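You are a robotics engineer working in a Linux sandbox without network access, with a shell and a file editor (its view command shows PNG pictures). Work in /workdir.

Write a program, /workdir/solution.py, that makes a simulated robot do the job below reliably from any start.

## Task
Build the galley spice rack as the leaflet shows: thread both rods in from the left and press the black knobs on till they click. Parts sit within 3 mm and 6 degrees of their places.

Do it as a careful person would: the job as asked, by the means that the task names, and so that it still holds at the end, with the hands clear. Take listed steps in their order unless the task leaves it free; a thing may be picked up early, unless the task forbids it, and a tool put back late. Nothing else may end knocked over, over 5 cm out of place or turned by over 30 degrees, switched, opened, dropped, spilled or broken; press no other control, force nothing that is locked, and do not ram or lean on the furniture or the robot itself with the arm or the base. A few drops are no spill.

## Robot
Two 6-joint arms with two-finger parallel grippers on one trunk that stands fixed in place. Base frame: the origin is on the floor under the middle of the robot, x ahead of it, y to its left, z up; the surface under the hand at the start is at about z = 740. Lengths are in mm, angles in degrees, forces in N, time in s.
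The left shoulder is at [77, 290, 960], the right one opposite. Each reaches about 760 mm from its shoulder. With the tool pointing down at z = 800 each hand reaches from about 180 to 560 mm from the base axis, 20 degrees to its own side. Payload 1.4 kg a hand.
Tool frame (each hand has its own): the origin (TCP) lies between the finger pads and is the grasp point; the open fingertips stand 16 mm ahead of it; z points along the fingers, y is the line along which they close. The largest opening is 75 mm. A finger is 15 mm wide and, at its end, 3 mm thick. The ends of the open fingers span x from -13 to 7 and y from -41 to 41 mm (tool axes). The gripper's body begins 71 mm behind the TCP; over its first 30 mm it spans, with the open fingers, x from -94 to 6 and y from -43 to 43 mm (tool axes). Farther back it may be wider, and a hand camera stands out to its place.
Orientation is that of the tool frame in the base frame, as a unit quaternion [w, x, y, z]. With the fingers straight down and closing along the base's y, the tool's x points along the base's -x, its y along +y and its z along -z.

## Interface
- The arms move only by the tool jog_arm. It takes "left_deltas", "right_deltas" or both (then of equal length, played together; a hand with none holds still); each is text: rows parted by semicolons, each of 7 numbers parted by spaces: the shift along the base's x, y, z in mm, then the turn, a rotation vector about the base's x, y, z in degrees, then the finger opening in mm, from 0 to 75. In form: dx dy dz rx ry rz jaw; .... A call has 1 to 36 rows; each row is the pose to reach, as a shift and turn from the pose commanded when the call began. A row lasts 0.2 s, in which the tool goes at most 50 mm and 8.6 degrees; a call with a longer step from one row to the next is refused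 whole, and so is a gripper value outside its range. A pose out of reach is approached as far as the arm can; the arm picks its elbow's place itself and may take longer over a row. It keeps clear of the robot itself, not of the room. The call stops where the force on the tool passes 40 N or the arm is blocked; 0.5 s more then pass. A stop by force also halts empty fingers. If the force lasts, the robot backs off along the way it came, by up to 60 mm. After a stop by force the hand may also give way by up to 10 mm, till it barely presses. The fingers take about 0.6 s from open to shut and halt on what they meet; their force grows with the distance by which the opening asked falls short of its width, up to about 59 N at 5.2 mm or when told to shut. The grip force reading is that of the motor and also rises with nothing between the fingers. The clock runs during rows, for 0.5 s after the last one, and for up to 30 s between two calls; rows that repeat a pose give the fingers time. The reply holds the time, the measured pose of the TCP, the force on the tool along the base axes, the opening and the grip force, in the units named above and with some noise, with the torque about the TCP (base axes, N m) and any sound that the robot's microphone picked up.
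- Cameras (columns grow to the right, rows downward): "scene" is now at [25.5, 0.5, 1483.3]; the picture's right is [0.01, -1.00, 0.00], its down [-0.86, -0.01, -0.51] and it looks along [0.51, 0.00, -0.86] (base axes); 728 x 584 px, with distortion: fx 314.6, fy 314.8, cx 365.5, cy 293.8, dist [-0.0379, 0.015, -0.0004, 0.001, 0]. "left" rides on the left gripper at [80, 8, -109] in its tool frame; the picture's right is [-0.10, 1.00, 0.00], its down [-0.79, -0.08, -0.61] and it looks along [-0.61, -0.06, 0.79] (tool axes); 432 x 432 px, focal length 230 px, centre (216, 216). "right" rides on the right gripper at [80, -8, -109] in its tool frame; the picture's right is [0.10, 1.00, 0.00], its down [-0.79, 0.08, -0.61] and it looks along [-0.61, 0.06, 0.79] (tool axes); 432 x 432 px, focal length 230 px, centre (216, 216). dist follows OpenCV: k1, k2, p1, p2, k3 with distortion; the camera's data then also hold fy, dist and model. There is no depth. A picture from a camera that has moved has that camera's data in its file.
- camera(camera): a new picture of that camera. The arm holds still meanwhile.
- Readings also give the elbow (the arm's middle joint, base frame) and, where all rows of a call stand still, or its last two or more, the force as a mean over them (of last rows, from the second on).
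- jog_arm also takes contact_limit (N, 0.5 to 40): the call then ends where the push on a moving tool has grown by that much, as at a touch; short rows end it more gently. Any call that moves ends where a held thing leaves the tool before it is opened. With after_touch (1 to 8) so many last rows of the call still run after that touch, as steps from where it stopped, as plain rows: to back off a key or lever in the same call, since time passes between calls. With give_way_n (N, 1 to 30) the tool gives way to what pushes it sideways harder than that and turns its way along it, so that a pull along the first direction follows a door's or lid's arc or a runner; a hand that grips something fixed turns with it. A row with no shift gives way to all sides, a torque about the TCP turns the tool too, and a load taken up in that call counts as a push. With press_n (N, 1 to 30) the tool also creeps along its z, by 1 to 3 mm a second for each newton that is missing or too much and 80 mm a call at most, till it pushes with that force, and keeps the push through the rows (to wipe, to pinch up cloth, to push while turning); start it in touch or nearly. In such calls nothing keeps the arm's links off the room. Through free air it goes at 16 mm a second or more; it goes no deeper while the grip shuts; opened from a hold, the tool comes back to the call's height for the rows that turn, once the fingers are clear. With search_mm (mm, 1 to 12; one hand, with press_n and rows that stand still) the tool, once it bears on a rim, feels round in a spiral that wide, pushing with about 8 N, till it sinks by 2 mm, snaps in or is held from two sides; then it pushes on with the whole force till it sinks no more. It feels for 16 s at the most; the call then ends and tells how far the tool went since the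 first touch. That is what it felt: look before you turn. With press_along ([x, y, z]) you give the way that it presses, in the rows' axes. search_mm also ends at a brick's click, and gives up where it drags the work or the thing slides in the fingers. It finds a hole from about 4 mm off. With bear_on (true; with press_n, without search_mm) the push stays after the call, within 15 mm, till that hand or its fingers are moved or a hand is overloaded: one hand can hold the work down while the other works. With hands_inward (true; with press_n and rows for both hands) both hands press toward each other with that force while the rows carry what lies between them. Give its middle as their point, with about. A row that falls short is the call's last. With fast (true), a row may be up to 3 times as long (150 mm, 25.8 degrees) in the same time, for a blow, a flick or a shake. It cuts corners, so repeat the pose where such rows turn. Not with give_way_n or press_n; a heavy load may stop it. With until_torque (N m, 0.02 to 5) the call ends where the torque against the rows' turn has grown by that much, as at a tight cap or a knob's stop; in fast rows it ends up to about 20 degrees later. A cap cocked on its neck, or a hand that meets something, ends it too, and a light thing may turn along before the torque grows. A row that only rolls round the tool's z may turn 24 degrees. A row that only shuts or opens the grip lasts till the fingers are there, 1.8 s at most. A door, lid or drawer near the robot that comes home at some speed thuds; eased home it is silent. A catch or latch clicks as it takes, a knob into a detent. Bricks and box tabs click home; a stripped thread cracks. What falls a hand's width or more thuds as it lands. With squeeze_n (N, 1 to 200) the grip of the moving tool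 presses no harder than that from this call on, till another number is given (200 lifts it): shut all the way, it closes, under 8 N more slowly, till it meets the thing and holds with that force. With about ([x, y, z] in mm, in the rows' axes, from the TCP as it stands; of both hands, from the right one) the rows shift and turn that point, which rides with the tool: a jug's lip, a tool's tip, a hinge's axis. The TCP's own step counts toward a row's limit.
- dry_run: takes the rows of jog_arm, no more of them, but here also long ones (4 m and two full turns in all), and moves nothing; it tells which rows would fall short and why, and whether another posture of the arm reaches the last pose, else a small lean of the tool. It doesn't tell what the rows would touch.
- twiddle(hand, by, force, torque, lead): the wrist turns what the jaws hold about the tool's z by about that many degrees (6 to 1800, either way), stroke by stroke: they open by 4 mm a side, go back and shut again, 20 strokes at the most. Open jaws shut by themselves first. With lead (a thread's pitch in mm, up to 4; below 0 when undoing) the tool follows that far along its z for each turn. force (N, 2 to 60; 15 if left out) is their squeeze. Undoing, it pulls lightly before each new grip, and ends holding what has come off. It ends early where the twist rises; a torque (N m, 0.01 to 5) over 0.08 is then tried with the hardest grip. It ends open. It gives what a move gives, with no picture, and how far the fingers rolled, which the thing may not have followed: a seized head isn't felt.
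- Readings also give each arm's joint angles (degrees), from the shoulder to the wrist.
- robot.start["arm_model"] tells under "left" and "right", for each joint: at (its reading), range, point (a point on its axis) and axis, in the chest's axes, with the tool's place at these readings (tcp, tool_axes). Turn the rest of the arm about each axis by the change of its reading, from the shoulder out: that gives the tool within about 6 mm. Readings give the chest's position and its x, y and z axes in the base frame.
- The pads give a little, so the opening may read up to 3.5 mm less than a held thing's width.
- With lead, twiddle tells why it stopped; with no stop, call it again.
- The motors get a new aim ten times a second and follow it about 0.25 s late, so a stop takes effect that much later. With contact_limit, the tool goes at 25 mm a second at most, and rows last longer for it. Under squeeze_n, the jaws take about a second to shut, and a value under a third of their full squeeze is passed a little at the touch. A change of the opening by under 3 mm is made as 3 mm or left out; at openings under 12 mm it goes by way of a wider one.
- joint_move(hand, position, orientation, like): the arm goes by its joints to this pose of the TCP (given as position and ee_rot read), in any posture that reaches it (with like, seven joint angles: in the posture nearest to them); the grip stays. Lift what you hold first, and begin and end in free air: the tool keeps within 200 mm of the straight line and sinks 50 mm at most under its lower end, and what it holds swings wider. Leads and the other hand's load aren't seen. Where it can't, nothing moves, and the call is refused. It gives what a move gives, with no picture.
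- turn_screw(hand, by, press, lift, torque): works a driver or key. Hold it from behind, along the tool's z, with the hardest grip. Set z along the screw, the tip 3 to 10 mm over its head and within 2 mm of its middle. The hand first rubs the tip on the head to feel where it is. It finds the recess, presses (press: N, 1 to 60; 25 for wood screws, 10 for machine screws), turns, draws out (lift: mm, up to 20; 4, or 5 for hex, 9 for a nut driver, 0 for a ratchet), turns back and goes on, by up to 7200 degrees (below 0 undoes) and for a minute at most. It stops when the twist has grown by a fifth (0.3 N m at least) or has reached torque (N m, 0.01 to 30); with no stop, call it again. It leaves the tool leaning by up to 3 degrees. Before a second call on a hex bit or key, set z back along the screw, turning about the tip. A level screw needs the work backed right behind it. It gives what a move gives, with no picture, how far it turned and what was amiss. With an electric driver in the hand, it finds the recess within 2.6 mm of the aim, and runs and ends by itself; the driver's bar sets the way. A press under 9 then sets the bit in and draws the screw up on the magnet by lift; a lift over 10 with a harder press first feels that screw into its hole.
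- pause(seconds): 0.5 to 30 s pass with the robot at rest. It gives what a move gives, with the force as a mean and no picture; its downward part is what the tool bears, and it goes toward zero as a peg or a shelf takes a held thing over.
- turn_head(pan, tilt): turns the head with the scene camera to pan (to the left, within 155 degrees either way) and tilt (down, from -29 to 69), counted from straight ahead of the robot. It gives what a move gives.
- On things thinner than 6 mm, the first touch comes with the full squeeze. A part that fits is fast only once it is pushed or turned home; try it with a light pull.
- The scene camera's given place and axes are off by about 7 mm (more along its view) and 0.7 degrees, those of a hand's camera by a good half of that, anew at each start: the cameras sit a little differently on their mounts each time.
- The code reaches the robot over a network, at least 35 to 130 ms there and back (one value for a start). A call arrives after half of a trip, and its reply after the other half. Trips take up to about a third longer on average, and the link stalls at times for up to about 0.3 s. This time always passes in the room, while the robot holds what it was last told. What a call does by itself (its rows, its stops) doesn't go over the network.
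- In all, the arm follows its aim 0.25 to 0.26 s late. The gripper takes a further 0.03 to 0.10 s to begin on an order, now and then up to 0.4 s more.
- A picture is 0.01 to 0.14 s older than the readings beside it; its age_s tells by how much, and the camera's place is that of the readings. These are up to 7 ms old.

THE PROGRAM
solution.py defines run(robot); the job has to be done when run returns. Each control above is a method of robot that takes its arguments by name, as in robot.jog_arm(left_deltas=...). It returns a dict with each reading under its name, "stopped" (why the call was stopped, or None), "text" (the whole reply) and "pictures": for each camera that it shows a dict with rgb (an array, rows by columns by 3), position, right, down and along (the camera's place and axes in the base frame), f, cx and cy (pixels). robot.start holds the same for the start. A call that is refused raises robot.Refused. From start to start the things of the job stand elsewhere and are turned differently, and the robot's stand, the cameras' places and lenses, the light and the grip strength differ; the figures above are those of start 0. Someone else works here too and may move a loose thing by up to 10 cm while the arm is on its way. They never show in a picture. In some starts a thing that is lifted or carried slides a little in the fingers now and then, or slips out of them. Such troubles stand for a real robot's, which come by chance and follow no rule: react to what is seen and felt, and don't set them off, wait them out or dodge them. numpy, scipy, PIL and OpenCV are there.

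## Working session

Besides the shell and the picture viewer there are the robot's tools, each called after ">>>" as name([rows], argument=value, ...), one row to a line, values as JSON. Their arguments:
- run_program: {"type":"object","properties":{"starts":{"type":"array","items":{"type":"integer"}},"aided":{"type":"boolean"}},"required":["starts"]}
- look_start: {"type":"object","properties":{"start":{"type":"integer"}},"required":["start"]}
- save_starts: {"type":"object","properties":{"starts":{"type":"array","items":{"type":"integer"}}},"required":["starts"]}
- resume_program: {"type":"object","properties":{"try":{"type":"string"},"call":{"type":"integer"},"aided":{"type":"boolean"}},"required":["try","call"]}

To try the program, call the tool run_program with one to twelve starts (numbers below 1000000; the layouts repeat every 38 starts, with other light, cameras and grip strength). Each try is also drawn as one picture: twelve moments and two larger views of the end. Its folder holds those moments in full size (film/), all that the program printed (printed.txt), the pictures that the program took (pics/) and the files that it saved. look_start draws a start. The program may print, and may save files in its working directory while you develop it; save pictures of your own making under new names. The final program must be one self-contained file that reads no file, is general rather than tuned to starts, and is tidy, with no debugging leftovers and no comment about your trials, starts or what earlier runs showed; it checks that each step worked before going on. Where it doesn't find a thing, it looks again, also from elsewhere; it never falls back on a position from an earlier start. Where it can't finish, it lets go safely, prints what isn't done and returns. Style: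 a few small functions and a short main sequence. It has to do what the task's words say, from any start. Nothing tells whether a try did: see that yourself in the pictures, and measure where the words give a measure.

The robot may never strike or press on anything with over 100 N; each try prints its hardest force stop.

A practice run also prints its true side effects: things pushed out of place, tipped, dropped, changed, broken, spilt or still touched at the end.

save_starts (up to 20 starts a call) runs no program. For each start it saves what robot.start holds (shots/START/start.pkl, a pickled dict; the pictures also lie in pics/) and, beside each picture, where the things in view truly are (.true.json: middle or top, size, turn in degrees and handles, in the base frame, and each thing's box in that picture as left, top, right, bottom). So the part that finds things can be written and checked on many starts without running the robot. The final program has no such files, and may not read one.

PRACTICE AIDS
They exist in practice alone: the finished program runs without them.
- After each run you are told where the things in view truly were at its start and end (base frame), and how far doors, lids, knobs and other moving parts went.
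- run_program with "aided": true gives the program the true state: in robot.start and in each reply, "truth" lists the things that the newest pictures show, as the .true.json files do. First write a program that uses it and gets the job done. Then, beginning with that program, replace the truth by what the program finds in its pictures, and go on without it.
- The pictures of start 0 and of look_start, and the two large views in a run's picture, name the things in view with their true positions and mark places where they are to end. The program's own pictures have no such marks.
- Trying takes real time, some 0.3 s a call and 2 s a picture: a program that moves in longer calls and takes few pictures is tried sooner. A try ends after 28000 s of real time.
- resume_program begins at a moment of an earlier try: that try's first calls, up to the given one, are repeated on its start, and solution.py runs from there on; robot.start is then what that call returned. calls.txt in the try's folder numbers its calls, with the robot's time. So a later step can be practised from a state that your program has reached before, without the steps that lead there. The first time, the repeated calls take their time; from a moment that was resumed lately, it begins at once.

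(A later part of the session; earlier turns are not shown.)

```bash
cd /workdir && cat src/j_plan.py src/k_take.py
```

```text
# ---------------------------------------------------------------- choosing how to hold a part

class Grip(collections.namedtuple("Grip", "pose lean width jaw cost fits detour")):
    """A tool pose in a part's frame. The tool may come with a lean; the part then turns as the fingers shut.
    With some grips the part can be fitted; detour is the cost of changing to another one."""

    @property
    def taken(self):
        return self.pose @ turn(self.lean, 0, 0)

    def twins(self, shape):
        return [self._replace(pose=twin @ self.pose) for twin in TWINS[shape]]


def spins(n):
    return [turn(360 * k / n, 0, 0) for k in range(n)]


def upright_grips():
    return [Grip(hand_down([0, -6, 72], yaw, pitch), lean, 9, 28, abs(pitch - 5) / 8 + abs(lean), True, 100)
            for yaw in (90, -90) for pitch in (-20, -10, -5, 0, 5, 10, 15, 20, 30) for lean in (0, -7, 7)]


def board_grips():
    return [Grip(hand_down([x, 0, 74], 0, pitch), lean, 7, 30, abs(pitch - 10) / 8 + abs(lean) * 0.6 + abs(x) / 20,
                 abs(x) < 80, 25 - abs(x) / 20)
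            for x in (-105, -70, -40, 40, 70, 105) for pitch in (-20, 0, 15, 30, 45, 60, 70) for lean in range(-20, 21, 5)]


def rod_grips():
    poses = [(x, hand_down([x, 0, 0], yaw, pitch) @ shift(0, 0, -8))
             for x in (-92, -86, -40, 0, 30, 48, 90) for yaw in (0, 180) for pitch in range(-45, 46, 15)]
    return [Grip(G, 0, 9.6, 20, abs(G[0, 2]) * 7 + (x == -86), x < -50, (20 + abs(x - 40) / 10 if x >= 0 else 45) + 20 * G[0, 2])
            for x, G in poses if separation([(gripper_shape(12), shift(-2, 0, 0) @ G)], [(ROD, np.eye(4))]) > 0.5]


def knob_grips():
    return [Grip(hand_down([x, 0, 0], yaw, pitch) @ shift(2, 0, -back), 0, 19, 38, abs(abs(pitch) - 35) / 4 + back - 11 - x, True, 25)
            for x in (-2, -6) for yaw in (0, 180) for pitch in range(-35, 36, 10) for back in (9, 11, 13)]


GRIPS = {UPRIGHT: upright_grips(), BOARD: board_grips(), ROD: rod_grips(), KNOB: knob_grips()}
TWINS = {UPRIGHT: [np.eye(4)], BOARD: [np.eye(4), turn(0, 0, 180)], ROD: spins(24), KNOB: spins(8)}
WAYS = {UPRIGHT: [(0, 0, 0), (0, 0, 35)], BOARD: [(0, 0, 0), (0, 0, 95)], ROD: [(-78, 0, 0), (-240, 0, 0)], KNOB: [(0, 0, 0), (-30, 0, 0)]}
NO_WAY = -1000.0


def ease(hand, poses, jaw, things, slack=0):
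    """How well the empty hand can take these poses: far from its joints' limits and clear of things."""
    leeway = min(hand.leeway(T) for T in poses)
    room = hand.room(hand.motors(poses[0], False), things, 6, jaw, load=False) if leeway > 3 - slack / 2 else NO_WAY
    return min(leeway, 22) + 2 * room - 20 * (room < 1.5) if room > 1.5 - slack else NO_WAY


def best_take(hand, part, grip, things):
    """The best of a grip's twins to take a part with, after its ease."""
    def rated(twin):
        T = part.pose @ twin.taken
        return ease(hand, [T, T @ shift(0, 0, -45), shift(0, 0, 35) @ T], grip.jaw, things) if T[2, 2] < 0 else NO_WAY
    return max(((rated(twin), twin) for twin in grip.twins(part.shape)), key=lambda c: c[0])


def best_fit(hand, shape, G, home, things):
    """The ease of the best of the like ways to bring a part home in this grip, and the part's pose for it."""
    def rated(P):
        poses = [home @ shift(way) @ inv(home) @ P @ G for way in WAYS[shape]]
        return ease(hand, poses, 20, things, 6 if hand.load else 3) if poses[0][2, 2] < 0 else NO_WAY
    return max(((rated(home @ twin), home @ twin) for twin in TWINS[shape]), key=lambda c: c[0])


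def best_way(shop, part, home, fitters):
    """The hand and the grip to take a part with: if possible one in which it can be brought home."""
    ways = []
    for hand in shop.hands:
        things, others = hand.obstacles(), hand.obstacles([part])
        for grip in GRIPS[part.shape]:
            taking, twin = best_take(hand, part, grip, things)
            fitting = NO_WAY
            if taking > 0 and grip.fits and hand in fitters:
                fitting = best_fit(hand, part.shape, grip.pose, home, others)[0]
            direct = min(taking, fitting) - grip.cost
            ways.append((max(direct, taking - grip.cost - grip.detour) + RANDOM.normal(0, 0.3), hand, twin))
    return max(ways, key=lambda way: way[0])


def hand_parts(hand, G, jaw):
    return [(gripper_shape(jaw), G), (CAMERA, G @ hand.camera.local)]


def meeting(giver, home):
    """A pose at which the giver can offer its part, and the grip with which the other hand takes it for fitting."""
    taker, part = giver.other, giver.load
    held, things = inv(part.local), taker.obstacles([part])
    grips = [twin for grip in GRIPS[part.shape]
             if grip.fits and not grip.lean and best_fit(taker, part.shape, grip.pose, home, things)[0] > 20
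             for twin in grip.twins(part.shape)]
    grips = [grip._replace(jaw=36) for grip in grips
             if separation(hand_parts(taker, grip.pose, 36), hand_parts(giver, held, 36), 20) > 18]
    offers = []
    for _ in range(12000 if grips else 0):
        grip = grips[RANDOM.integers(len(grips))]
        T = hand_down([0, 0, 0], *RANDOM.uniform([-140, -45, -60], [140, 80, 60]))
        T[:3, 3] = RANDOM.uniform([280, -130, 900], [460, 130, 1020]) - carry(T @ part.local, part.shape.middle)
        P = T @ part.local @ grip.pose
        leeway = giver.leeway(T) if P[2, 2] < 0.3 else 0
        if leeway > 8:
            leeway = min(leeway, taker.leeway(P), taker.leeway(P @ shift(0, 0, -80)), 25)
            if leeway > 8:
                offers.append((leeway - grip.cost - 12 * (P @ taker.camera.local)[2, 2], T, P, grip))
    best = (NO_WAY, None, None)
    for score, T, P, grip in sorted(offers, key=lambda offer: -offer[0])[:80]:
        own, other = giver.parts(giver.angles(T)), taker.parts(taker.angles(P), grip.jaw)
        apart = giver.apart(giver.angles(T), 55, taker.angles(P))
        if apart > 20 and separation(own + other, things, 30) > 25:
            best = max(best, (score + apart / 2, T, grip), key=lambda c: c[0])
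    return best[1:]


# ---------------------------------------------------------------- taking parts up

def close_on(hand, part, grip):
    """Brings the open fingers round a part, from above if it lies on the bench, and shuts them."""
    offered = part is hand.other.load

    def before(up, back=0):
        T = part.pose @ grip.taken
        return shift(up * (-T[:3, 2] if offered else unit(EZ - T[:3, 1] * T[2, 1])) - back * T[:3, 2]) @ T
    hand.travel(before(35, 45 * (hand.leeway(before(35, 45)) > 2)), grip.jaw)
    if not offered:
        part.lead.loosen(NUDGED / 4, level_axes(part.lead.pose, part.lead.shape.middle))
    for up in (36, 18):
        if not hand.look().get(part) and not offered:
            raise Lost(part)
        hand.poise(before(up), within=(up / 12,) * 3)
    hand.poise(before(0), within=(1, 1, 1))
    arrived = np.linalg.norm(gap(hand.pose, before(0))[:3]) < 4
    if not (arrived and grip.width - 3.5 < hand.grip(0) < grip.width + 1.5):
        let_go(hand, grip.jaw)
        raise Lost(part)
    hand.hold(part, grip)


def take(hand, part, grip):
    holder = part.lead
    close_on(hand, part, grip)
    if holder is not part:
        holder.loosen(NUDGED)
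    hand.creep(shift(0, 0, 32) @ hand.pose, 3)


def let_go(hand, jaw):
    """Opens the fingers and draws them back, as far as the arm can."""
    hand.load = None
    hand.grip(jaw)
    ways = [shift(up * EZ - back * hand.pose[:3, 2]) @ hand.pose for up, back in ((15, 40), (0, 40), (35, 10), (0, 20))]
    away = max(ways, key=lambda T: min(hand.leeway(T), 3))
    for _ in range(2):
        if np.linalg.norm(gap(hand.pose, away)[:3]) > 6:
            hand.creep(away, 4)


def set_down(hand):
    """Lays the held part on a free spot of the bench, if possible where the right hand has it handy."""
    part, things = hand.load, hand.obstacles()
    G, others = inv(part.local), [thing for thing in things if thing is not BENCH]

    def laid(x, y, R):
        return shift(x, y, TABLE - carry(R, part.shape.corners)[:, 2].min()) @ R

    def merit(P):
        room = separation([(part.shape, P)], others, 90)
        handy = room / 2 - abs(P[1, 3] + 200) / 4 - abs(heading(P) - 80) / 10
        return NO_WAY * 2 if room < 15 else handy + ease(hand, [P @ G, shift(0, 0, 40) @ P @ G], hand.hold_grip.jaw, things, 8)
    if part.shape.stuff == "wood":
        lies = [G @ turn(lean, 0, 0) @ inv(G) for lean in (-50, 50)]
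    else:
        lies = [max(TWINS[part.shape], key=lambda twin: -(twin @ G)[2, 2])]
    P = max((laid(x, y, turn(0, 0, yaw) @ lie) for x in range(330, 451, 40) for y in range(-260, 261, 40)
             for yaw in (-90, 0, 60, 80, 100, 180) for lie in lies), key=merit)
    hand.travel(shift(0, 0, 40) @ P @ G)
    hand.poise(shift(0, 0, 6) @ P @ G, within=(3, 3, 1.5))
    hand.creep(shift(0, 0, -1) @ P @ G)
    part.put(P, [3, 3, 0.1, 0.05, 0.05, 3], axes=level_axes(P, part.shape.middle))
    part.found = True
    let_go(hand, hand.hold_grip.jaw)


def regrip(giver, home):
    """Passes the held part to the other hand; a knob is put down to be taken anew."""
    part = giver.load
    if part.shape is KNOB:
        return set_down(giver)
    T, grip = meeting(giver, home)
    require(grip, f"the {part.name} can't be handed over")
    park(giver.other)
    giver.travel(T)
    part.loosen(SLIPPED, inv(part.local))
    close_on(giver.other, part, grip)
    let_go(giver, grip.jaw)
    park(giver)


# ---------------------------------------------------------------- bringing a held part to its place

LEVEL = NONE = np.zeros(3)


class Fitting:
    """A held part, or else the gripper itself, and its home on the rack.
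    Offsets, tilts and forces are those of one of its points, in the rack's axes."""

    def __init__(self, hand, rack, home, point):
        self.hand, self.part = hand, hand.load or hand.gripper
        self.rack, self.home, self.point = rack, home, np.array(point, float)

    @property
    def place(self):
        return self.rack.pose @ shift(carry(self.home, self.point))

    @property
    def tip(self):
        return carry(self.part.local, self.point)

    @property
    def offset(self):
        return carry(inv(self.place) @ self.part.pose, self.point)

    def tool(self, offset, tilt=(0, 0, 0)):
        return self.place @ shift(offset) @ turn(tilt) @ inv(self.place) @ self.rack.pose @ self.home @ inv(self.part.local)

    def poise(self, offset, tilt=(0, 0, 0), within=(1, 1, 1)):
        self.hand.poise(self.tool(offset, tilt), self.tip, within, self.place)

    def line_up(self, offset, within):
        """Poises at an offset until the hand's own camera agrees."""
        for _ in range(4):
            self.poise(offset, within=within)
            self.rack.loosen([0.5, 0.5, 0, 0, 0, 0.2])
            self.hand.look()
            if np.linalg.norm((self.offset - offset) / within) < 1.4:
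                return

    def push(self, *stages, step=1.5):
        """Each stage is an offset, a tilt and a force. Tells the offset that was reached."""
        self.hand.push(*[(self.tool(offset, tilt), self.place[:3, :3] @ force) for offset, tilt, force in stages],
                       point=self.tip, step=step)
        LOG.append(('say', 'at', self.offset.round(1), rotvec(inv(self.rack.pose @ self.home) @ self.part.pose).round(1)))
        return self.offset

    @contextlib.contextmanager
    def or_back(self, offset):
        """If anything goes wrong, draws straight back to an offset; the rack may have moved meanwhile."""
        try:
            yield
        except Trouble:
            if self.part.rides_on(self.hand):
                self.push((np.where(offset, offset, self.offset), LEVEL, NONE), step=3)
            self.rack.loosen([3, 3, 0, 0, 0, 1.5])
            raise

    def make_room(self, offset):
        """Parks the other hand if it would be in the way at this offset."""
        if self.hand.apart(self.hand.angles(self.tool(offset)), 56) < 55:
            park(self.hand.other)

    def doubt(self, spread, weights):
        """How unsure the offset is, weighted along the rack's axes."""
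        J = np.linalg.solve(twists(shift(self.place[:3, 3]) @ turn(rotvec(self.rack.pose))), twists(self.part.pose))
        return np.sqrt(np.diag(J @ spread @ J.T) @ weights)

    def left_after(self, eye, T, target, spread):
        """The spread that would be left after a look from a pose."""
        world, noise = eye.world, np.diag(FLOOR ** 2)
        with eye.imagined(T):
            for body in (self.part, target):
                seen = View(eye.picture, eye.camera.pose, body.pose, *world.scene([body]))
                A = np.linalg.solve(twists(self.part.pose), twists(body.pose))
                noise = noise + A @ np.linalg.inv(seen.across.T @ (seen.across * seen.weight[:, None]) + np.eye(6) * 1e-3) @ A.T
        return spread - spread @ np.linalg.solve(spread + noise, spread)

    def watch(self, target, weights, enough):
        """The other hand's camera measures where the part is against its target, from as many places as it takes."""
        eye, world = self.hand.other, self.hand.world
        self.part.loosen(SLIPPED, inv(self.part.local))
        self.hand.look()
        for count in range(4):
            world.screens = self.hand.parts(self.hand.q)[1:4]
            spread = world.spread(target, self.part)
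            LOG.append(('say', 'doubt', self.doubt(spread, weights)))
            if self.doubt(spread, weights) < enough:
                return
            try:
                seen = view(eye, carry(self.part.pose, self.point), (160, 290),
                            lambda T: -self.doubt(self.left_after(eye, T, target, spread), weights), 25, 0.6)
            except NoWay:
                return
            if not seen.get(target) and seen.get(target) is not None:
                raise Lost(target)
            if not seen.get(self.part):
                self.part.loosen(SLIPPED * 2, inv(self.part.local))
        if not seen.get(self.part):
            raise Lost(self.part)
```

```bash
cd /workdir && cat src/l_fit.py src/m_job.py
```

```text
# ---------------------------------------------------------------- fitting the parts

def feel_in(fit, side, end):
    """Dips a corner of the tenon into the slot, slides it to the slot's corner and rights the upright there."""
    way, tilt = np.array([side, end, 1]), np.array([-end, side, 1])
    fit.poise(way * [-2.8, -2.5, 19], tilt * [5, 7, 0], (1, 1.5, 1))
    offset = fit.push((way * [-2.8, -2.5, 14.5], tilt * [5, 7, 0], way * [0, 0, -1]),
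                      (way * [0.7, 0.5, 13], tilt * [5, 7, 0], way * [0.8, 0.5, -1]))
    for k in range(7):
        if k and offset[2] < 11.5:
            return fit.push((offset * [1, 1, 0], LEVEL, [0, 0, -3]))[2] < 3
        if offset[2] > 14.5 and (offset * way)[:2].max() > 3:
            break
        goal, force = way * [0.7, 1.5, offset[2] - 2.5], way * [0.7 + 0.1 * k, 0.9 + 0.25 * k, -1 - 0.3 * k]
        offset = fit.push(*[(goal, tilt * [4, 3, twist * min(k, 2.5)], force) for twist in (0.8, -0.8, 0)])
    return False


def fit_upright(shop, hand, home):
    """Feeling for the slot drags the base a little, so it is done toward where the base should be."""
    wanted = carry(inv(shop.base.pose) @ shop.site, home[:3, 3]) - home[:3, 3] + RANDOM.normal(0, 8, 3)
    for side, end in sorted(itertools.product((-1, 1), repeat=2), key=lambda way: -wanted[:2] @ way):
        fit = Fitting(hand, shop.base, home, [4.3 * side, -6 + 19.5 * end, -16])
        hover = fit.tool([0, 0, 26], [-5 * end, 7 * side, 0])
        if hand.clearance(hover, ROBOT, margin=9) > 0:
            break
    hand.travel(hover)
    fit.watch(shop.base, [1, 1, 0.3, 0, 0, 0.3], 0.6)
    fit.make_room(NONE)
    with fit.or_back([0, 0, 34]):
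        require(feel_in(fit, side, end), "the upright doesn't go into its slot")
    settle(shop, hand, home, [0.2, 0.4, 0.2, 0.5, 0.8, 0.4])


def lower(fit, start, goal, spots, within):
    """Lowers a part from one height to another. Where it catches, it is lifted and tried at the next spot."""
    for spot in spots:
        fit.poise([*spot, start], within=within)
        if fit.push(([*spot, goal], LEVEL, NONE), step=2)[2] < goal + 4:
            return True
        fit.push(([*fit.offset[:2], start + 2], LEVEL, NONE), step=2.5)
    return False


def fit_board(shop, hand, home):
    """Lowers the board's notches over the uprights, then its upper half into their slots."""
    fit = Fitting(hand, shop.base, home, [0, 0, 30])
    hand.travel(fit.tool([0, 0, 100]))
    fit.watch(shop.base, [0.5, 1, 0.2, 0, 1, 3], 0.8)
    fit.make_room(NONE)
    with fit.or_back([0, 0, 104]):
        require(lower(fit, 89, 73, [(0, 0), (0, 0), (1.5, 0), (-1.5, 0)], (0.8, 1.2, 1.5)), "the back board catches on the uprights")
        fit.push(([fit.offset[0] / 2, 0, 50], LEVEL, NONE), step=3)
        require(lower(fit, 47, 32, [(0, 0), (0, 1.2), (0, -1.2), (0, 0)], (1.2, 0.5, 1.5)), "the back board misses its slots")
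        if fit.push((fit.offset * [1, 1, 0], LEVEL, NONE), step=2.5)[2] > 1.5:
            fit.push(*[(fit.offset * [1, 1, 0], [twist, twist, 0], [0, 0, -4]) for twist in (1, -1, 0)])
        require(fit.offset[2] < 2.5, "the back board doesn't go home")
    settle(shop, hand, home, [0.4, 0.4, 0.2, 0.5, 0.2, 0.2])


def softness(hand, T, rack):
    """By how many mm a newton the tool gives at a pose: along the rack and, counting less, across it."""
    with hand.imagined(T):
        levers = hand.joint_levers(T[:3, 3]) @ rack.pose[:3, :2]
    return (levers ** 2 / STIFFNESS[:, None]).sum(0) @ [1, 0.4] * 0.18 / np.pi


def pressing_pose(hand, rack, point, start):
    """The stiffest clear pose, in the rack's frame, for pressing along it on a point with the shut fingertips."""
    things = hand.obstacles()
    poses = [hand_down(point, yaw + 90 - 90 * hand.side, pitch) @ turn(0, 0, spin)
             for yaw in range(-30, 31, 10) for pitch in range(45, 86, 5) for spin in range(-180, 180, 15)]
    poses = [G @ shift(-np.clip(G[0, :3] * 60 * hand.side, [-6.8, -2.8, 16], [6.8, 2.8, 16])) for G in poses]
    near, far = (rack.pose @ shift(x, 0, 0) for x in (0, start - 20 * hand.side))
    poses = [G for G in poses if min(hand.leeway(near @ G), hand.leeway(far @ G)) > 5]
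    walls = [thing for thing in things if thing[0] not in (ROD, KNOB)]
    for G in sorted(poses, key=lambda G: softness(hand, near @ G, rack)):
        if hand.clearance(far @ G, things, 0) > 12 and hand.clearance(near @ G @ shift(0, 0, -12), walls, 0) > 6:
            return G
    raise NoWay(f"the {hand.name} hand can't press on the rack")


def presser(hand, rack, point, start):
    """Brings the shut fingertips to just before a thing that is to be pressed from an offset to a point."""
    G = pressing_pose(hand, rack, point, start)
    fit = Fitting(hand, rack, G, carry(inv(G), point))
    LOG.append(('say', 'presser', softness(hand, rack.pose @ fit.home, rack), show(fit.home)))
    hand.travel(fit.tool([start - 20 * hand.side, 0, 14]), 0)
    hand.look()
    hand.glide(fit.tool([start - 15 * hand.side, 0, 0]), 3)
    fit.poise([start - 6 * hand.side, 0, 0], within=(3, 2, 2))
    return fit


def press(fits, force):
    """Two hands press toward each other along the rack; the one that holds the knob also keeps the rack down.
    True if something snaps in."""
    paths = {}
    for fit in fits:
        across = [0, 0, -0.1 * force] if fit.hand.load else fit.offset * [0, -0.2, -0.2]
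        push = fit.place[:3, :3] @ (force * fit.hand.side * EX + across)
        paths[fit.hand] = fit.hand.pushing([(fit.tool(fit.offset * [1, 0, 0]), push)], fit.tip, 1.5)
    rows = max(map(len, paths.values()))
    drive({hand: path + path[-1:] * (rows - len(path)) for hand, path in paths.items()})
    LOG.append(('say', 'press', force, *[f.offset.round(1) for f in fits]))
    return "snap" in fits[0].hand.reply["text"]


def advance(fit, offset):
    """Pushes a rod on. The rack slides along if the rod catches, so a look tells whether it got there."""
    fit.push((offset, LEVEL, NONE), step=2.5)
    fit.rack.loosen([3, 1.5, 0, 0, 0, 1])
    fit.hand.other.look()
    LOG.append(('say', 'advance', np.array(offset), fit.offset))
    return fit.offset[0] > offset[0] - 5.5


def thread(fit, x):
    """Takes the pin into a hole at whose rim the shaft would catch at offset x, and tries spot after spot for the shaft."""
    for _ in range(3):
        fit.poise([x - 17, 0, 0.7], within=(2, 0.8, 0.8))
        if advance(fit, [x - 2, 0, 0.7]):
            break
        fit.push(([x - 20, *fit.offset[1:]], LEVEL, NONE), step=2.5)
    else:
        return False
    for y, z in [(0, 0), (0, 0), *ring(1.2, n=5), *ring(2.2, n=7)]:
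        fit.poise([x - 3, y, z + 0.7], within=(1.5, 0.5, 0.5))
        if advance(fit, [x + 10, y, z + 0.7]):
            return True
    return False


def fit_rod(shop, hand, home):
    """Threads a rod through two uprights, which is as far as the fingers on its shaft allow."""
    base, rod, fit = shop.base, hand.load, Fitting(hand, shop.base, home, [113.5, 0, 0])
    hand.travel(fit.tool([-240, 0, 0]))
    fit.watch(base, [0.1, 1, 1, 0, 1, 1], 1.8)
    view(hand.other, carry(base.pose, [50, 0, 40]), (220, 320), lambda T: -T[1, 3])
    fit.make_room([-78, 0, 0])
    with fit.or_back([-245, 0, 0]):
        require(thread(fit, -210.5) and advance(fit, [-128, 0, 0.7]) and thread(fit, -110.5), "the rod misses a hole")
        advance(fit, [-79, 0, 0.4])
    rod.put(shift(fit.offset[0], 0, 0) @ home, [3, 0.5, 0.5, 0, 0.3, 0.3], base)
    shop.fitted.append(rod)
    let_go(hand, 30)


def push_home(shop, rod, home):
    """Pushes a threaded rod's head up to the first upright."""
    hand = shop.left
    place_base(shop)
    fit = presser(hand, shop.base, carry(home, [-113.5, 0, 0]), rod.local[0, 3] - home[0, 3])
    for _ in range(4):
        fit.push(([1, 0, 0], LEVEL, NONE), step=2.5)
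        rod.put(shift(fit.offset[0], 0, 0) @ home, [3, 0.5, 0.5, 0, 0.3, 0.3], shop.base)
        shop.base.loosen([5, 2, 0, 0, 0, 1.5])
        hand.look()
        LOG.append(('say', 'rod at', fit.offset, rod.local[:3, 3]))
        if fit.offset[0] > -2.5:
            rod.put(home, [1, 0.4, 0.4, 0, 0.2, 0.2], shop.base)
            fit.push(([-25, 0, 0], LEVEL, NONE), step=4)
            return
    fit.push((fit.offset - [25, 0, 0], LEVEL, NONE), step=4)
    raise Trouble("the rod doesn't go home")


def press_on(back, fit):
    """Presses harder and harder until the knob snaps on, unless it is not on its pin or a finger slips."""
    for force in (5, 9, 13, 17, 20, 23, 26, 29, 32, 35, 38):
        snapped = press([back, fit], force)
        apart, aside = fit.offset[0] - back.offset[0], np.abs([*back.offset[1:], *fit.offset[1:]]).max()
        if snapped or (force > 10 and apart > 5) or apart < -9 or aside > 9:
            break
    return press([back, fit], 0) or snapped


def fit_knob(shop, hand, home):
    """Holds the knob still before the rod's pin. The other hand slides the rack up to it and backs the rod's head."""
    base, fit = shop.base, Fitting(hand, shop.base, home, [10, 0, 0])
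    hand.travel(fit.tool([30, 0, 0]))
    fit.watch(base, [0.2, 1, 1, 0, 0.1, 0.1], 1.3)
    back = presser(hand.other, base, [-109.5, *home[1:3, 3]], 0)
    back.push((NONE, LEVEL, [0.5, 0, 0]))
    fit.line_up([13.5, 0.3, 0], (1.3, 0.5, 0.5))
    slid = back.push(([6, 0, 0], LEVEL, [2.3, 0, 0]))[0]
    base.local = base.local @ shift(slid, 0, 0)
    base.loosen([2, 1, 0, 0, 0, 0.7])
    for eye in shop.hands:
        eye.look()
    snapped = press_on(back, fit)
    back.push((back.offset - [25, 0, 0], LEVEL, NONE), step=4)
    if not snapped:
        fit.push((fit.offset + [22, 0, 0], LEVEL, NONE), step=3)
    base.loosen([10, 4, 0, 0, 0, 2])
    hand.look()
    require(snapped or fit.offset[0] < 3, "the knob doesn't snap on")
    hand.load.put(home, [1, 0.5, 0.5, 3, 1, 1], base)
    shop.fitted.append(hand.load)
    let_go(hand, 38)


def settle(shop, hand, home, play):
    """Lets go of a part and makes sure by sight that it sits at its home."""
    part = hand.load
    shop.base.local = shop.base.local @ shift((inv(shop.base.pose) @ part.pose @ inv(home))[:3, 3] * [1, 1, 0])
    shop.base.loosen([2, 2, 0, 0, 0, 1.5])
    part.put(home, [1, 1, 2, 2, 2, 1.5], shop.base)
    let_go(hand, hand.hold_grip.jaw)
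    seen = hand.other.look().get(part) or hand.look().get(part)
    seen = seen or view(hand, part.middle, (220, 320), lambda T: 0).get(part)
    miss = step_of(inv(home) @ part.local)
    LOG.append(('say', 'seated', miss))
    if not seen:
        raise Lost(part)
    require(np.abs(miss).max() < 3, f"the {part.name} doesn't sit at its place")
    shop.world.fuse(shop.base, part, home, np.diag(1 / np.square(play)))
    shop.fitted.append(part)


def fetch(shop, parts, home, fitters):
    """Gets one of these parts into a hand that can fit it. Gives that hand and the part's home on the rack."""
    parts = [part for part in parts if part not in shop.fitted]
    for _ in range(6):
        hand = next((hand for hand in shop.hands if hand.load), None)
        if hand is None:
            (_, hand, grip), part = max(((best_way(shop, part, shop.base.pose @ home, fitters), part) for part in parts), key=lambda c: c[0][0])
            LOG.append(('say', 'take', part.name, hand.name, _, show(grip.pose)))
            park(hand.other)
            take(hand, part, grip)
            continue
        things = hand.obstacles()
        score, P = best_fit(hand, hand.load.shape, inv(hand.load.local), shop.base.pose @ home, things)
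        if score > NO_WAY and hand in fitters and hand.hold_grip.fits:
            return hand, inv(shop.base.pose) @ P
        LOG.append(('say', 'regrip', score))
        regrip(hand, shop.base.pose @ home)
    raise Trouble("no grip was found")


# ---------------------------------------------------------------- the job

def add(shop, parts, home, fitters, fit):
    place_base(shop)
    fit(shop, *fetch(shop, parts, home, fitters))


def hole(shop, slot, height):
    """The frame of an upright's hole, at the height where a rod rests in it, in the base's axes."""
    upright = min(shop.uprights, key=lambda upright: abs(upright.local[0, 3] - slot))
    return shift(0, *carry(upright.local, [0, -28, height - 0.7])[1:])


def steps(shop):
    """What is to be done, in the leaflet's order: a name, whether it is done, and how to do it."""
    def has(count):
        return lambda: len(shop.fitted) >= count
    yield "find the parts", lambda: shop.surveyed, lambda: survey(shop)
    for k, x in enumerate(SLOTS[::-1]):
        yield "set an upright", has(1 + k), lambda: add(shop, shop.uprights, shift(x, 0.7, 18), shop.hands, fit_upright)
    yield "slide in the back board", has(4), lambda: add(shop, [shop.board], shift(0, 28, 18), shop.hands, fit_board)
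    for k, z in enumerate((28, 60)):
        yield "thread a rod", has(5 + k), lambda: add(shop, shop.rods, shift(4, 0, 0) @ hole(shop, -100, z), [shop.left], fit_rod)
        yield ("push the rod home", lambda: shop.fitted[4 + k].local[0, 3] > 2,
               lambda: push_home(shop, shop.fitted[4 + k], shift(4, 0, 0) @ hole(shop, -100, z)))
    for k, z in enumerate((28, 60)):
        yield "press a knob on", has(7 + k), lambda: add(shop, shop.knobs, hole(shop, 100, z) @ standing(116, 0, 180, 0), [shop.right], fit_knob)


def recover(shop, troubles):
    """Takes stock after a mishap: gets the hands clear and looks for whatever is missing.
    If an arm finds no way again and again, the rack is to go to another site."""
    trouble = troubles[-1]
    for hand in shop.hands:
        if hand.force.any():
            hand.relax()
        hand.back_off()
    if shop.surveyed:
        if isinstance(trouble, Lost):
            find_again(shop, trouble.body)
        for body in shop.world.bodies:
            if not body.located:
                find_again(shop, body)
    if isinstance(trouble, NoWay):
        for hand in sorted(shop.hands, key=lambda hand: bool(hand.load)):
            with contextlib.suppress(NoWay):
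                park(hand)
        if sum(isinstance(earlier, NoWay) for earlier in troubles) % 3 == 0:
            shop.bad_sites.append(shop.base.pose)
            shop.site = None


def persist(shop, done, step):
    """Tries a step until it is done. Gives the last trouble if it never is."""
    troubles = []
    while len(troubles) < 14:
        try:
            if troubles:
                recover(shop, troubles)
            if not done():
                step()
            return require(done(), "the step did not work out")
        except (Trouble, shop.robot.Refused) as error:
            troubles.append(error)
            HOOK(shop, error)
    return troubles[-1]


def withdraw(shop):
    """Puts down what the hands still hold and takes them clear."""
    for hand in shop.hands:
        persist(shop, lambda: not hand.load, lambda: set_down(hand))
    for hand in shop.hands:
        persist(shop, lambda: parked(hand), lambda: park(hand))


def build(shop):
    todo = steps(shop)
    for name, done, step in todo:
        trouble = persist(shop, done, step)
        HOOK(shop, None)
        if trouble:
            print(f"Stopped: {trouble}. Not done:", ", ".join([name] + [later[0] for later in todo]))
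            break
    withdraw(shop)


def run(robot):
    build(Workshop(robot))
```

```bash
cd /workdir && cat src/b_shapes.py src/d_belief.py src/f_world.py
```

```text
# ---------------------------------------------------------------- shapes of the parts

ALONG_X = frame(EY, EZ, EX, [0, 0, 0])
ALONG_Y = frame(EX, EZ, -EY, [0, 0, 0])
SLOTS = (-100, 0, 100)


def oblong(u0, u1, v0, v1):
    return [(u0, v0), (u1, v0), (u1, v1), (u0, v1)]


def ring(radius, u=0.0, v=0.0, n=24):
    a = (np.arange(n) + 0.5) * 2 * np.pi / n
    return np.c_[u + radius * np.cos(a), v + radius * np.sin(a)]


def raised(outline, level, T=np.eye(4)):
    return carry(T, np.c_[outline, np.full(len(outline), level)])


def spanned(corners):
    """Points on the lines between the corners of a block."""
    return np.vstack([np.linspace(a, b, 6)[1:-1] for a, b in itertools.combinations(corners, 2)])


class Shape:
    """Sample points on a thing's edges, and convex blocks that fill it."""

    def __init__(self, stuff, spacing=3.0):
        self.stuff, self.spacing = stuff, spacing
        self.rows, self.blocks = [], []

    def edge(self, a, b, face1, face2, smooth=False):
        length = np.linalg.norm(b - a)
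        n = max(1, int(round(length / self.spacing)))
        for k in range(n):
            self.rows.append([*(a + (b - a) * (k + 0.5) / n), *unit(b - a), *face1, *face2, length / n, smooth])

    def loft(self, low, high, axis, ends, sides):
        """The edges of a solid between two outlines (anticlockwise; clockwise for a hole)."""
        faces = unit(np.cross(np.roll(low, -1, 0) - low, high - low))
        for k, face in enumerate(faces):
            after = (k + 1) % len(faces)
            if ends[0]:
                self.edge(low[k], low[after], -axis, face)
            if ends[1]:
                self.edge(high[k], high[after], axis, face)
            if sides:
                self.edge(low[k], high[k], faces[k - 1], face, sides == "smooth")
        return self

    def prism(self, outline, lo, hi, T=np.eye(4), ends=(1, 1), sides="sharp", pieces=None):
        for piece in [outline] if pieces is None else pieces:
            self.block(np.r_[raised(piece, lo, T), raised(piece, hi, T)])
        return self.loft(raised(outline, lo, T), raised(outline, hi, T), T[:3, 2], ends, sides)

    def hole(self, outline, lo, hi, T=np.eye(4), ends=(1, 1)):
        return self.prism(outline[::-1], lo, hi, T, ends, sides=None, pieces=[])

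    def block(self, corners):
        hull = ConvexHull(corners)
        self.blocks.append((np.unique(hull.equations.round(5), axis=0), hull.points[hull.vertices]))
        return self

    def box(self, *ranges):
        return self.block(list(itertools.product(*ranges)))

    def done(self):
        rows = np.array(self.rows).reshape(-1, 14)
        self.points, self.tangents, self.face1, self.face2 = (rows[:, k:k + 3] for k in (0, 3, 6, 9))
        self.lengths, self.smooth = rows[:, 12], rows[:, 13] > 0
        self.corners = np.vstack([corners for _, corners in self.blocks])
        self.low, self.high = self.corners.min(0), self.corners.max(0)
        self.middle = (self.low + self.high) / 2
        self.probes = np.vstack([self.corners, self.points[::3]] + [spanned(c) for _, c in self.blocks if not self.rows])
        return self


def base_shape():
    """x along it, y toward its back, origin under its middle."""
    shape = Shape("wood").prism(oblong(-118, 118, -44, 44), 0, 18)
    for x in SLOTS:
        shape.hole(oblong(x - 4.5, x + 4.5, -26, 14), 0, 18, ends=(0, 1))
    return shape.done()


def upright_shape():
    """Axes as the base's, origin at the height of its shoulders."""
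    front = [(24.2, 82), (23, 85), (-29, 85), (-41, 73)]
    back = [(41, 0), (41, 85), (33, 85), (31.8, 82)]
    outline = [(-41, 0), (-26, 0), (-26, -16), (14, -16), (14, 0), *back, (31.8, 45), (24.2, 45), *front]
    pieces = [[(-41, 0), (24.2, 0), *front], oblong(0, 41, 0, 45), [(31.8, 0), *back], oblong(-26, 14, -16, 5)]
    shape = Shape("wood").prism(outline, -4.5, 4.5, ALONG_X, pieces=pieces)
    for z in (28, 60):
        shape.hole(ring(5.5, -28, z, 16), -4.5, 4.5, ALONG_X)
    return shape.done()


def board_shape():
    notch = [(-7.1, 0), (-5.1, 4), (-5.1, 45), (5.1, 45), (5.1, 4), (7.1, 0)]
    outline = [(-118, 0), *[(x + u, v) for x in SLOTS for u, v in notch], (118, 0), (118, 85), (-118, 85)]
    tabs = [(-118, -105.1), (-94.9, -5.1), (5.1, 94.9), (105.1, 118)]
    pieces = [oblong(-118, 118, 45, 85)] + [oblong(a, b, 0, 85) for a, b in tabs]
    return Shape("wood").prism(outline, -3.5, 3.5, ALONG_Y, pieces=pieces).done()


def rod_shape():
    """x from the head to the tip, origin in its middle."""
    shape = Shape("steel").prism(ring(9), -113.5, -108.5, ALONG_X, sides="smooth")
    shape.prism(ring(4.8), -108.5, 102, ALONG_X, ends=(0, 1), sides="smooth")
    shape.prism(ring(2.8), 102, 111, ALONG_X, ends=(0, 0), sides="smooth")
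    return shape.prism(ring(1.5, n=12), 111, 113.5, ALONG_X, ends=(0, 1), sides=None).done()


def knob_shape():
    """x out of its bore, origin in its middle."""
    shape = Shape("black", 2.0).prism(ring(10.1, n=8), -10, 10, ALONG_X)
    return shape.hole(ring(3.2, n=12), -10, 10, ALONG_X, ends=(0, 1)).done()


def grooved(shape, half, height, grooves, floor, lo, hi):
    """Adds a bar along x with grooves (from y, to y) in its top."""
    top = [p for a, b in grooves[::-1] for p in ((b, height), (b, floor), (a, floor), (a, height))]
    walls = np.reshape([-half, *np.ravel(grooves), half], (-1, 2))
    pieces = [oblong(-half, half, 0, floor)] + [oblong(a, b, 0, height) for a, b in walls]
    return shape.prism([(-half, 0), (half, 0), (half, height), *top, (-half, height)], lo, hi, ALONG_X, pieces=pieces)


def rest_shape():
    shape = Shape("wood").prism(oblong(-15, 15, 0, 6), -65, 65, ALONG_X, ends=(0, 0))
    for x in (-70, 70):
        grooved(shape, 40, 22, [(-30, -18), (18, 30)], 16, x - 5, x + 5)
    return shape.done()


FINGER = [(-64, -60, 28), (-50, -48, 23.8), (-11, -25.8, 7.6), (16, -6.8, 2.8)]


@functools.lru_cache(None)
def gripper_shape(opening):
    """In tool axes. FINGER lists sections of a finger: z, x of its back edge, thickness."""
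    shape = Shape("black", 2.0)
    for side in (-1, 1):
        cuts = [raised(oblong(x, 6.8, *sorted([side * opening / 2, side * (opening / 2 + t)])), z) for z, x, t in FINGER]
        for low, high in zip(cuts, cuts[1:]):
            shape.block(np.r_[low, high])
        shape.loft(cuts[2], cuts[3], EZ, (0, 1), "sharp")
    half = max(48, opening / 2 + 30)
    return shape.box((-94, 9), (-half, half), (-101, -62)).box((-80, 5), (-38, 38), (-200, -101)).done()


BASE, UPRIGHT, BOARD, ROD, KNOB = base_shape(), upright_shape(), board_shape(), rod_shape(), knob_shape()
UPRIGHT_HOLDER = Shape("wood").prism(oblong(-75, 75, -30, 30), 0, 23).done()
BOARD_HOLDER = grooved(Shape("wood"), 25, 24, [(-4.5, 4.5)], 6, -80, 80).done()
ROD_REST = rest_shape()
CAMERA = Shape("black").box((-25, 25), (-25, 60), (-32, 4)).done()
WRIST = Shape("black").box((-35, 105), (-38, 38), (-38, 45)).box((38, 110), (-35, 35), (0, 102)).done()
FOREARM = Shape("black").box((0, 250), (-38, 38), (10, 95)).done()


# ---------------------------------------------------------------- what is known, and how well

class Belief:
    """A Kalman filter over the arms' errors and the places of all things."""

    def __init__(self):
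        self.P, self.members = np.zeros((0, 0)), []

    def enlist(self, member, sigma):
        member.slot = slice(len(self.P), len(self.P) + len(sigma))
        self.P = block_diag(self.P, np.diag(np.square(sigma)))
        self.members.append(member)

    def between(self, a, b):
        """How b moves against a (None: the room), in b's axes, with each error."""
        return np.linalg.solve(twists(b.pose), b.motion() - (a.motion() if a else 0))

    def spread(self, a, b):
        J = self.between(a, b)
        return J @ self.P @ J.T

    def fuse(self, a, b, seen, information):
        """Takes in that b was seen at this pose in a's frame."""
        total = np.zeros(len(self.P))
        for _ in range(3):
            J = self.between(a, b)
            miss = step_of(inv(b.pose) @ (a.pose if a else np.eye(4)) @ seen)
            gain = self.P @ J.T @ np.linalg.solve(np.eye(6) + information @ J @ self.P @ J.T, information)
            step = gain @ (miss + J @ total) - total
            total += step
            for member in self.members:
                member.correct(step[member.slot])
        self.P = self.P - gain @ J @ self.P
        self.P = (self.P + self.P.T) / 2

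    def fade(self, slot, keep, noise):
        """Keeps a share of what is known about some errors and adds new noise (a covariance) to them."""
        self.P[slot] *= keep
        self.P[:, slot] *= keep
        self.P[slot, slot] += noise


class Body:
    """A rigid thing that lies in the room or rides on another body or on a hand."""

    def __init__(self, belief, name, shape, local, sigma, parent=None):
        self.belief, self.name, self.shape = belief, name, shape
        self.local, self.parent = local, parent
        self.found = False
        belief.enlist(self, sigma)

    @property
    def located(self):
        return self.parent.located if self.parent else self.found

    @property
    def pose(self):
        return self.parent.pose @ self.local if self.parent else self.local

    @property
    def lead(self):
        """What it stands on that lies in the room."""
        return self.parent.lead if isinstance(self.parent, Body) else self

    @property
    def middle(self):
        return carry(self.pose, self.shape.middle)

    def motion(self):
        J = self.parent.motion() if self.parent else np.zeros((6, len(self.belief.P)))
        J[:, self.slot] = twists(self.pose)
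        return J

    def correct(self, step):
        self.local = self.local @ nudge(step)

    def rides_on(self, other):
        return self is other or (self.parent is not None and self.parent.rides_on(other))

    def attach(self, parent):
        """Stays where it is but moves with this parent from now on."""
        change = np.eye(len(self.belief.P))
        change[self.slot] = self.belief.between(parent, self)
        self.belief.P = change @ self.belief.P @ change.T
        self.local, self.parent = inv(parent.pose) @ self.pose if parent else self.pose, parent

    def loosen(self, sigma, axes=np.eye(4), keep=1.0):
        """Allows for shifts along and turns about the axes of a frame that is given in the body's own."""
        A = twists(axes) * sigma
        self.belief.fade(self.slot, keep, A @ A.T)

    def put(self, local, sigma, parent=None, axes=np.eye(4)):
        self.local, self.parent = local, parent
        self.loosen(sigma, axes, keep=0)


JOINT_DOUBT = np.r_[[2, 2, 2, 3, 2, 3.5], [6, 4, 3, 0.4, 1, 0], [0, 0.05, 0.15, 0.3, 0.3, 0.3]]
SLOP = np.array([0.4, 0.4, 0.4, 0.1, 0.1, 0.1])


class Linkage:
    """An arm's true pose from its motors' angles, with errors that the pictures bring to light:
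    the joints' zeros, the arm's footing, the joints' give under weight and a little slop."""

    located = True

    def __init__(self, belief, side):
        self.belief, self.side = belief, side
        self.errors, self.q = np.zeros(24), np.zeros(6)
        self.shoulder = shift(60, 300 * side, 920)
        belief.enlist(self, np.r_[JOINT_DOUBT, SLOP])
        self.correct(0)

    def correct(self, step):
        self.errors = self.errors + step
        self.zeros, footing, self.give, slop = self.errors.reshape(4, 6)
        self.footing, self.slop = self.shoulder @ nudge(footing) @ inv(self.shoulder), nudge(slop)
        self.torques = weight_torques(chain(self.side, self.q + self.zeros))
        self.frames = self.footing @ chain(self.side, self.q + self.zeros + self.give * self.torques)
        self.pose = self.frames[-1] @ self.slop

    def rides_on(self, other):
        return self is other

    def turn_to(self, q):
        keep = np.exp(-np.abs(q - self.q).max() / 25)
        self.belief.fade(slice(self.slot.stop - 6, self.slot.stop), keep, np.diag(SLOP ** 2) * (1 - keep ** 2))
        self.q = q
        self.correct(np.r_[np.zeros(18), self.errors[18:] * (keep - 1)])

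    def joint_twists(self):
        return np.array([twists(F)[:, 3:] @ axis for F, axis in zip(self.frames, AXES)]).T

    def joint_levers(self, point):
        """How far a point that rides on the tool moves with a degree of each joint (6 x 3)."""
        joints = self.joint_twists()
        return joints[:3].T + np.cross(joints[3:].T, point) * np.pi / 180

    def motion(self):
        J, joints = np.zeros((6, len(self.belief.P))), self.joint_twists()
        J[:, self.slot] = np.c_[joints, twists(self.shoulder), joints * self.torques, twists(self.pose)]
        return J

    def motors(self, T, exact=True):
        """The motors' angles that bring the tool to a true pose, or None."""
        q = joints_for(self.side, inv(self.footing) @ T @ inv(self.slop))
        if q is not None:
            return q - self.zeros - self.give * (weight_torques(chain(self.side, q)) if exact else self.torques)

    def leeway(self, T):
        """Degrees left to the nearest joint limit or to the stretched elbow; below 0 is out of reach."""
        q = self.motors(T, exact=False)
        return -99.0 if q is None else min((q - LOWEST).min(), (HIGHEST - q).min())


# ---------------------------------------------------------------- the things on the bench

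GOOD_MATCH = {"wood": 0.45, "black": 0.45, "steel": 0.3}
FLOOR = np.array([0.15, 0.15, 0.15, 0.1, 0.1, 0.1])
NUDGED = np.array([6, 6, 0, 0, 0, 3])
SLIPPED = np.array([2.5, 0, 2.5, 0, 3, 0])
ON_BENCH = np.array([40, 40, 0.1, 0.05, 0.05, 25])


def level_axes(pose, point):
    """The room's axes at a point of a body, in the body's frame."""
    return inv(pose) @ shift(carry(pose, point))


class World(Belief):
    def __init__(self):
        super().__init__()
        self.bodies, self.fixtures, self.screens = [], [], []

    def add(self, name, shape, local=np.eye(4), sigma=np.zeros(6), parent=None):
        self.bodies.append(Body(self, name, shape, local, sigma, parent))
        return self.bodies[-1]

    def known(self):
        return [body for body in self.bodies if body.located]

    def family(self, lead):
        return [body for body in self.bodies if body.rides_on(lead)]

    def scene(self, group):
        """The group's shapes relative to its first body, and all the other shapes as they stand."""
        return ([(body.shape, inv(group[0].pose) @ body.pose) for body in group],
                [(body.shape, body.pose, 1.5 if body.name == "gripper" else -0.3)
                 for body in self.known() if body not in group] + [(*placed, 0) for placed in self.screens])

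    def find_near(self, picture, camera, group, widening=0):
        """Matches a group round the place where it is expected."""
        lead = group[0]
        return match(picture, camera.pose, lead.pose, *self.scene(group), self.spread(camera, lead) * 2 + widening)

    def check(self, picture, camera, group, floor):
        """Takes in a group's match. True if it is there, False if not, None if it can't be seen."""
        lead, fit = group[0], self.find_near(picture, camera, group)
        if fit is None:
            return None
        pose, information, quality, amount = fit
        LOG.append((lead.name, len(group), quality, amount, step_of(inv(lead.pose) @ pose)))
        if quality < GOOD_MATCH[lead.shape.stuff]:
            return False
        self.fuse(camera, lead, inv(camera.pose) @ pose, floored(information, floor))
        return True

    def notice_nudge(self, picture, camera, group):
        """Allows for a small shift on the bench if the group matches clearly better that way."""
        lead, still = group[0], self.find_near(picture, camera, group)
        if still and still[3] > 12 and still[2] < 0.72:
            axes = level_axes(lead.pose, lead.shape.middle)
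            A = twists(axes) * NUDGED
            nudged = self.find_near(picture, camera, group, A @ A.T)
            if nudged and nudged[2] > max(still[2] + 0.08, 0.55):
                LOG.append(('say', 'nudged', 0, 999, lead.name, still[2], nudged[2], step_of(inv(lead.pose) @ nudged[0])))
                lead.loosen(NUDGED, axes)
                self.fuse(camera, lead, inv(camera.pose) @ nudged[0], floored(nudged[1], FLOOR * 8))

    def observe(self, picture, camera, bodies):
        """Brings the belief up to date with a picture, beginning with what shows best."""
        views = {body: View(picture, camera.pose, body.pose, *self.scene([body])) for body in bodies}
        shown = sorted((body for body in bodies if views[body].amount > 6), key=lambda body: -views[body].amount)
        for body in shown:
            group = [body] + [b for b in self.family(body) if b is not body]
            if body.parent is None:
                self.notice_nudge(picture, camera, group)
            if len(group) > 1 and np.median(views[body].blur(self.spread(camera, body))) > 1.5:
                self.check(picture, camera, group, FLOOR * 8)
        seen = {body: self.check(picture, camera, [body], FLOOR) for body in shown}
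        for lead in bodies:
            votes = [(1 if seen[body] else -1) * views[body].amount for body in shown if body.rides_on(lead)]
            if votes:
                seen[lead] = seen.get(lead) or sum(votes) > 0
        return seen

    def guesses(self, picture, camera, group, rest, yaws, area):
        """Scored poses for a group that rests like this, at the spots where the picture shows its stuff."""
        shapes, others = self.scene(group)
        stuff, eye, middle = shapes[0][0].stuff, camera[:3, 3], carry(rest, shapes[0][0].middle)
        uv = np.argwhere(blurred(picture.stuff[stuff], 2.5)[::2, ::2] > 0.3)[:, ::-1] * 2.0
        rays = picture.rays(camera, uv)
        rays = rays[rays[:, 2] < -0.3]
        spots = np.unique(np.round((eye + rays * (middle[2] - eye[2]) / rays[:, 2:])[:, :2] / 5), axis=0) * 5
        spots = np.c_[spots, np.full(len(spots), middle[2])][area(spots)]
        spots = spots[~obstructed(eye, spots, others)]
        cells = np.round(spots / 110)
        for cell, yaw in itertools.product(np.unique(cells, axis=0), yaws):
            near = spots[(cells == cell).all(1)]
            pose = shift(near.mean(0)) @ turn(0, 0, yaw) @ shift(-middle) @ rest
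            view = View(picture, camera, pose, shapes, [])
            if view.amount > 6:
                k = view.sample(100)
                uv = picture.project(camera, view.points[k] + (near - near.mean(0))[:, None])
                score = picture.merit(stuff, 2.5, uv, view.normal[k], view.bare[k]).mean(1)
                yield score.max(), shift(near[score.argmax()] - near.mean(0)) @ pose

    def shows(self, picture, camera, points):
        """Whether most of the points are in the picture and not behind a gripper."""
        uv = picture.project(camera.pose, points)
        grippers = [(body.shape, body.pose, 0) for body in self.bodies if body.name == "gripper"]
        return np.mean(((uv > 0) & (uv < picture.size)).all(1) & ~obstructed(camera.pose[:3, 3], points, grippers)) > 0.7

    def search(self, picture, camera, lead, rests, yaws, area):
        """Looks for a body (with what rides on it) all over an area of the bench."""
        group = [lead] + [body for body in self.family(lead) if body is not lead]
        guesses = [g for rest in rests for g in self.guesses(picture, camera.pose, group, rest, yaws, area)]
        fits = []
        for _, pose in sorted(guesses, key=lambda g: -g[0])[:8]:
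            if not self.shows(picture, camera, carry(pose, lead.shape.corners)):
                continue
            lead.put(pose, ON_BENCH, axes=level_axes(pose, lead.shape.middle))
            sight = unit(lead.middle - camera.pose[:3, 3])
            rough = block_diag((np.eye(3) - np.outer(sight, sight)) / 4 ** 2, np.diag([0, 0, 1 / 7 ** 2]))
            A = np.linalg.inv(twists(level_axes(pose, lead.shape.middle)))
            spread = np.linalg.inv(np.linalg.inv(self.spread(camera, lead)) + A.T @ rough @ A)
            fit = match(picture, camera.pose, pose, *self.scene(group), spread)
            if fit:
                fits.append((fit[2] * fit[3] / (fit[3] + 10), pose, fit))
        LOG.append(('search', lead.name, [(round(f[0], 2), round(f[2][2], 2), round(f[2][3])) for f in fits]))
        _, pose, fit = max(fits, key=lambda f: f[0], default=(0, None, None))
        lead.found = fit is not None and fit[2] > GOOD_MATCH[lead.shape.stuff] + 0.1
        if lead.found:
            lead.put(pose, ON_BENCH, axes=level_axes(pose, lead.shape.middle))
            self.fuse(camera, lead, inv(camera.pose) @ fit[0], floored(fit[1], FLOOR * 8))
        return lead.found
LOG = []
```

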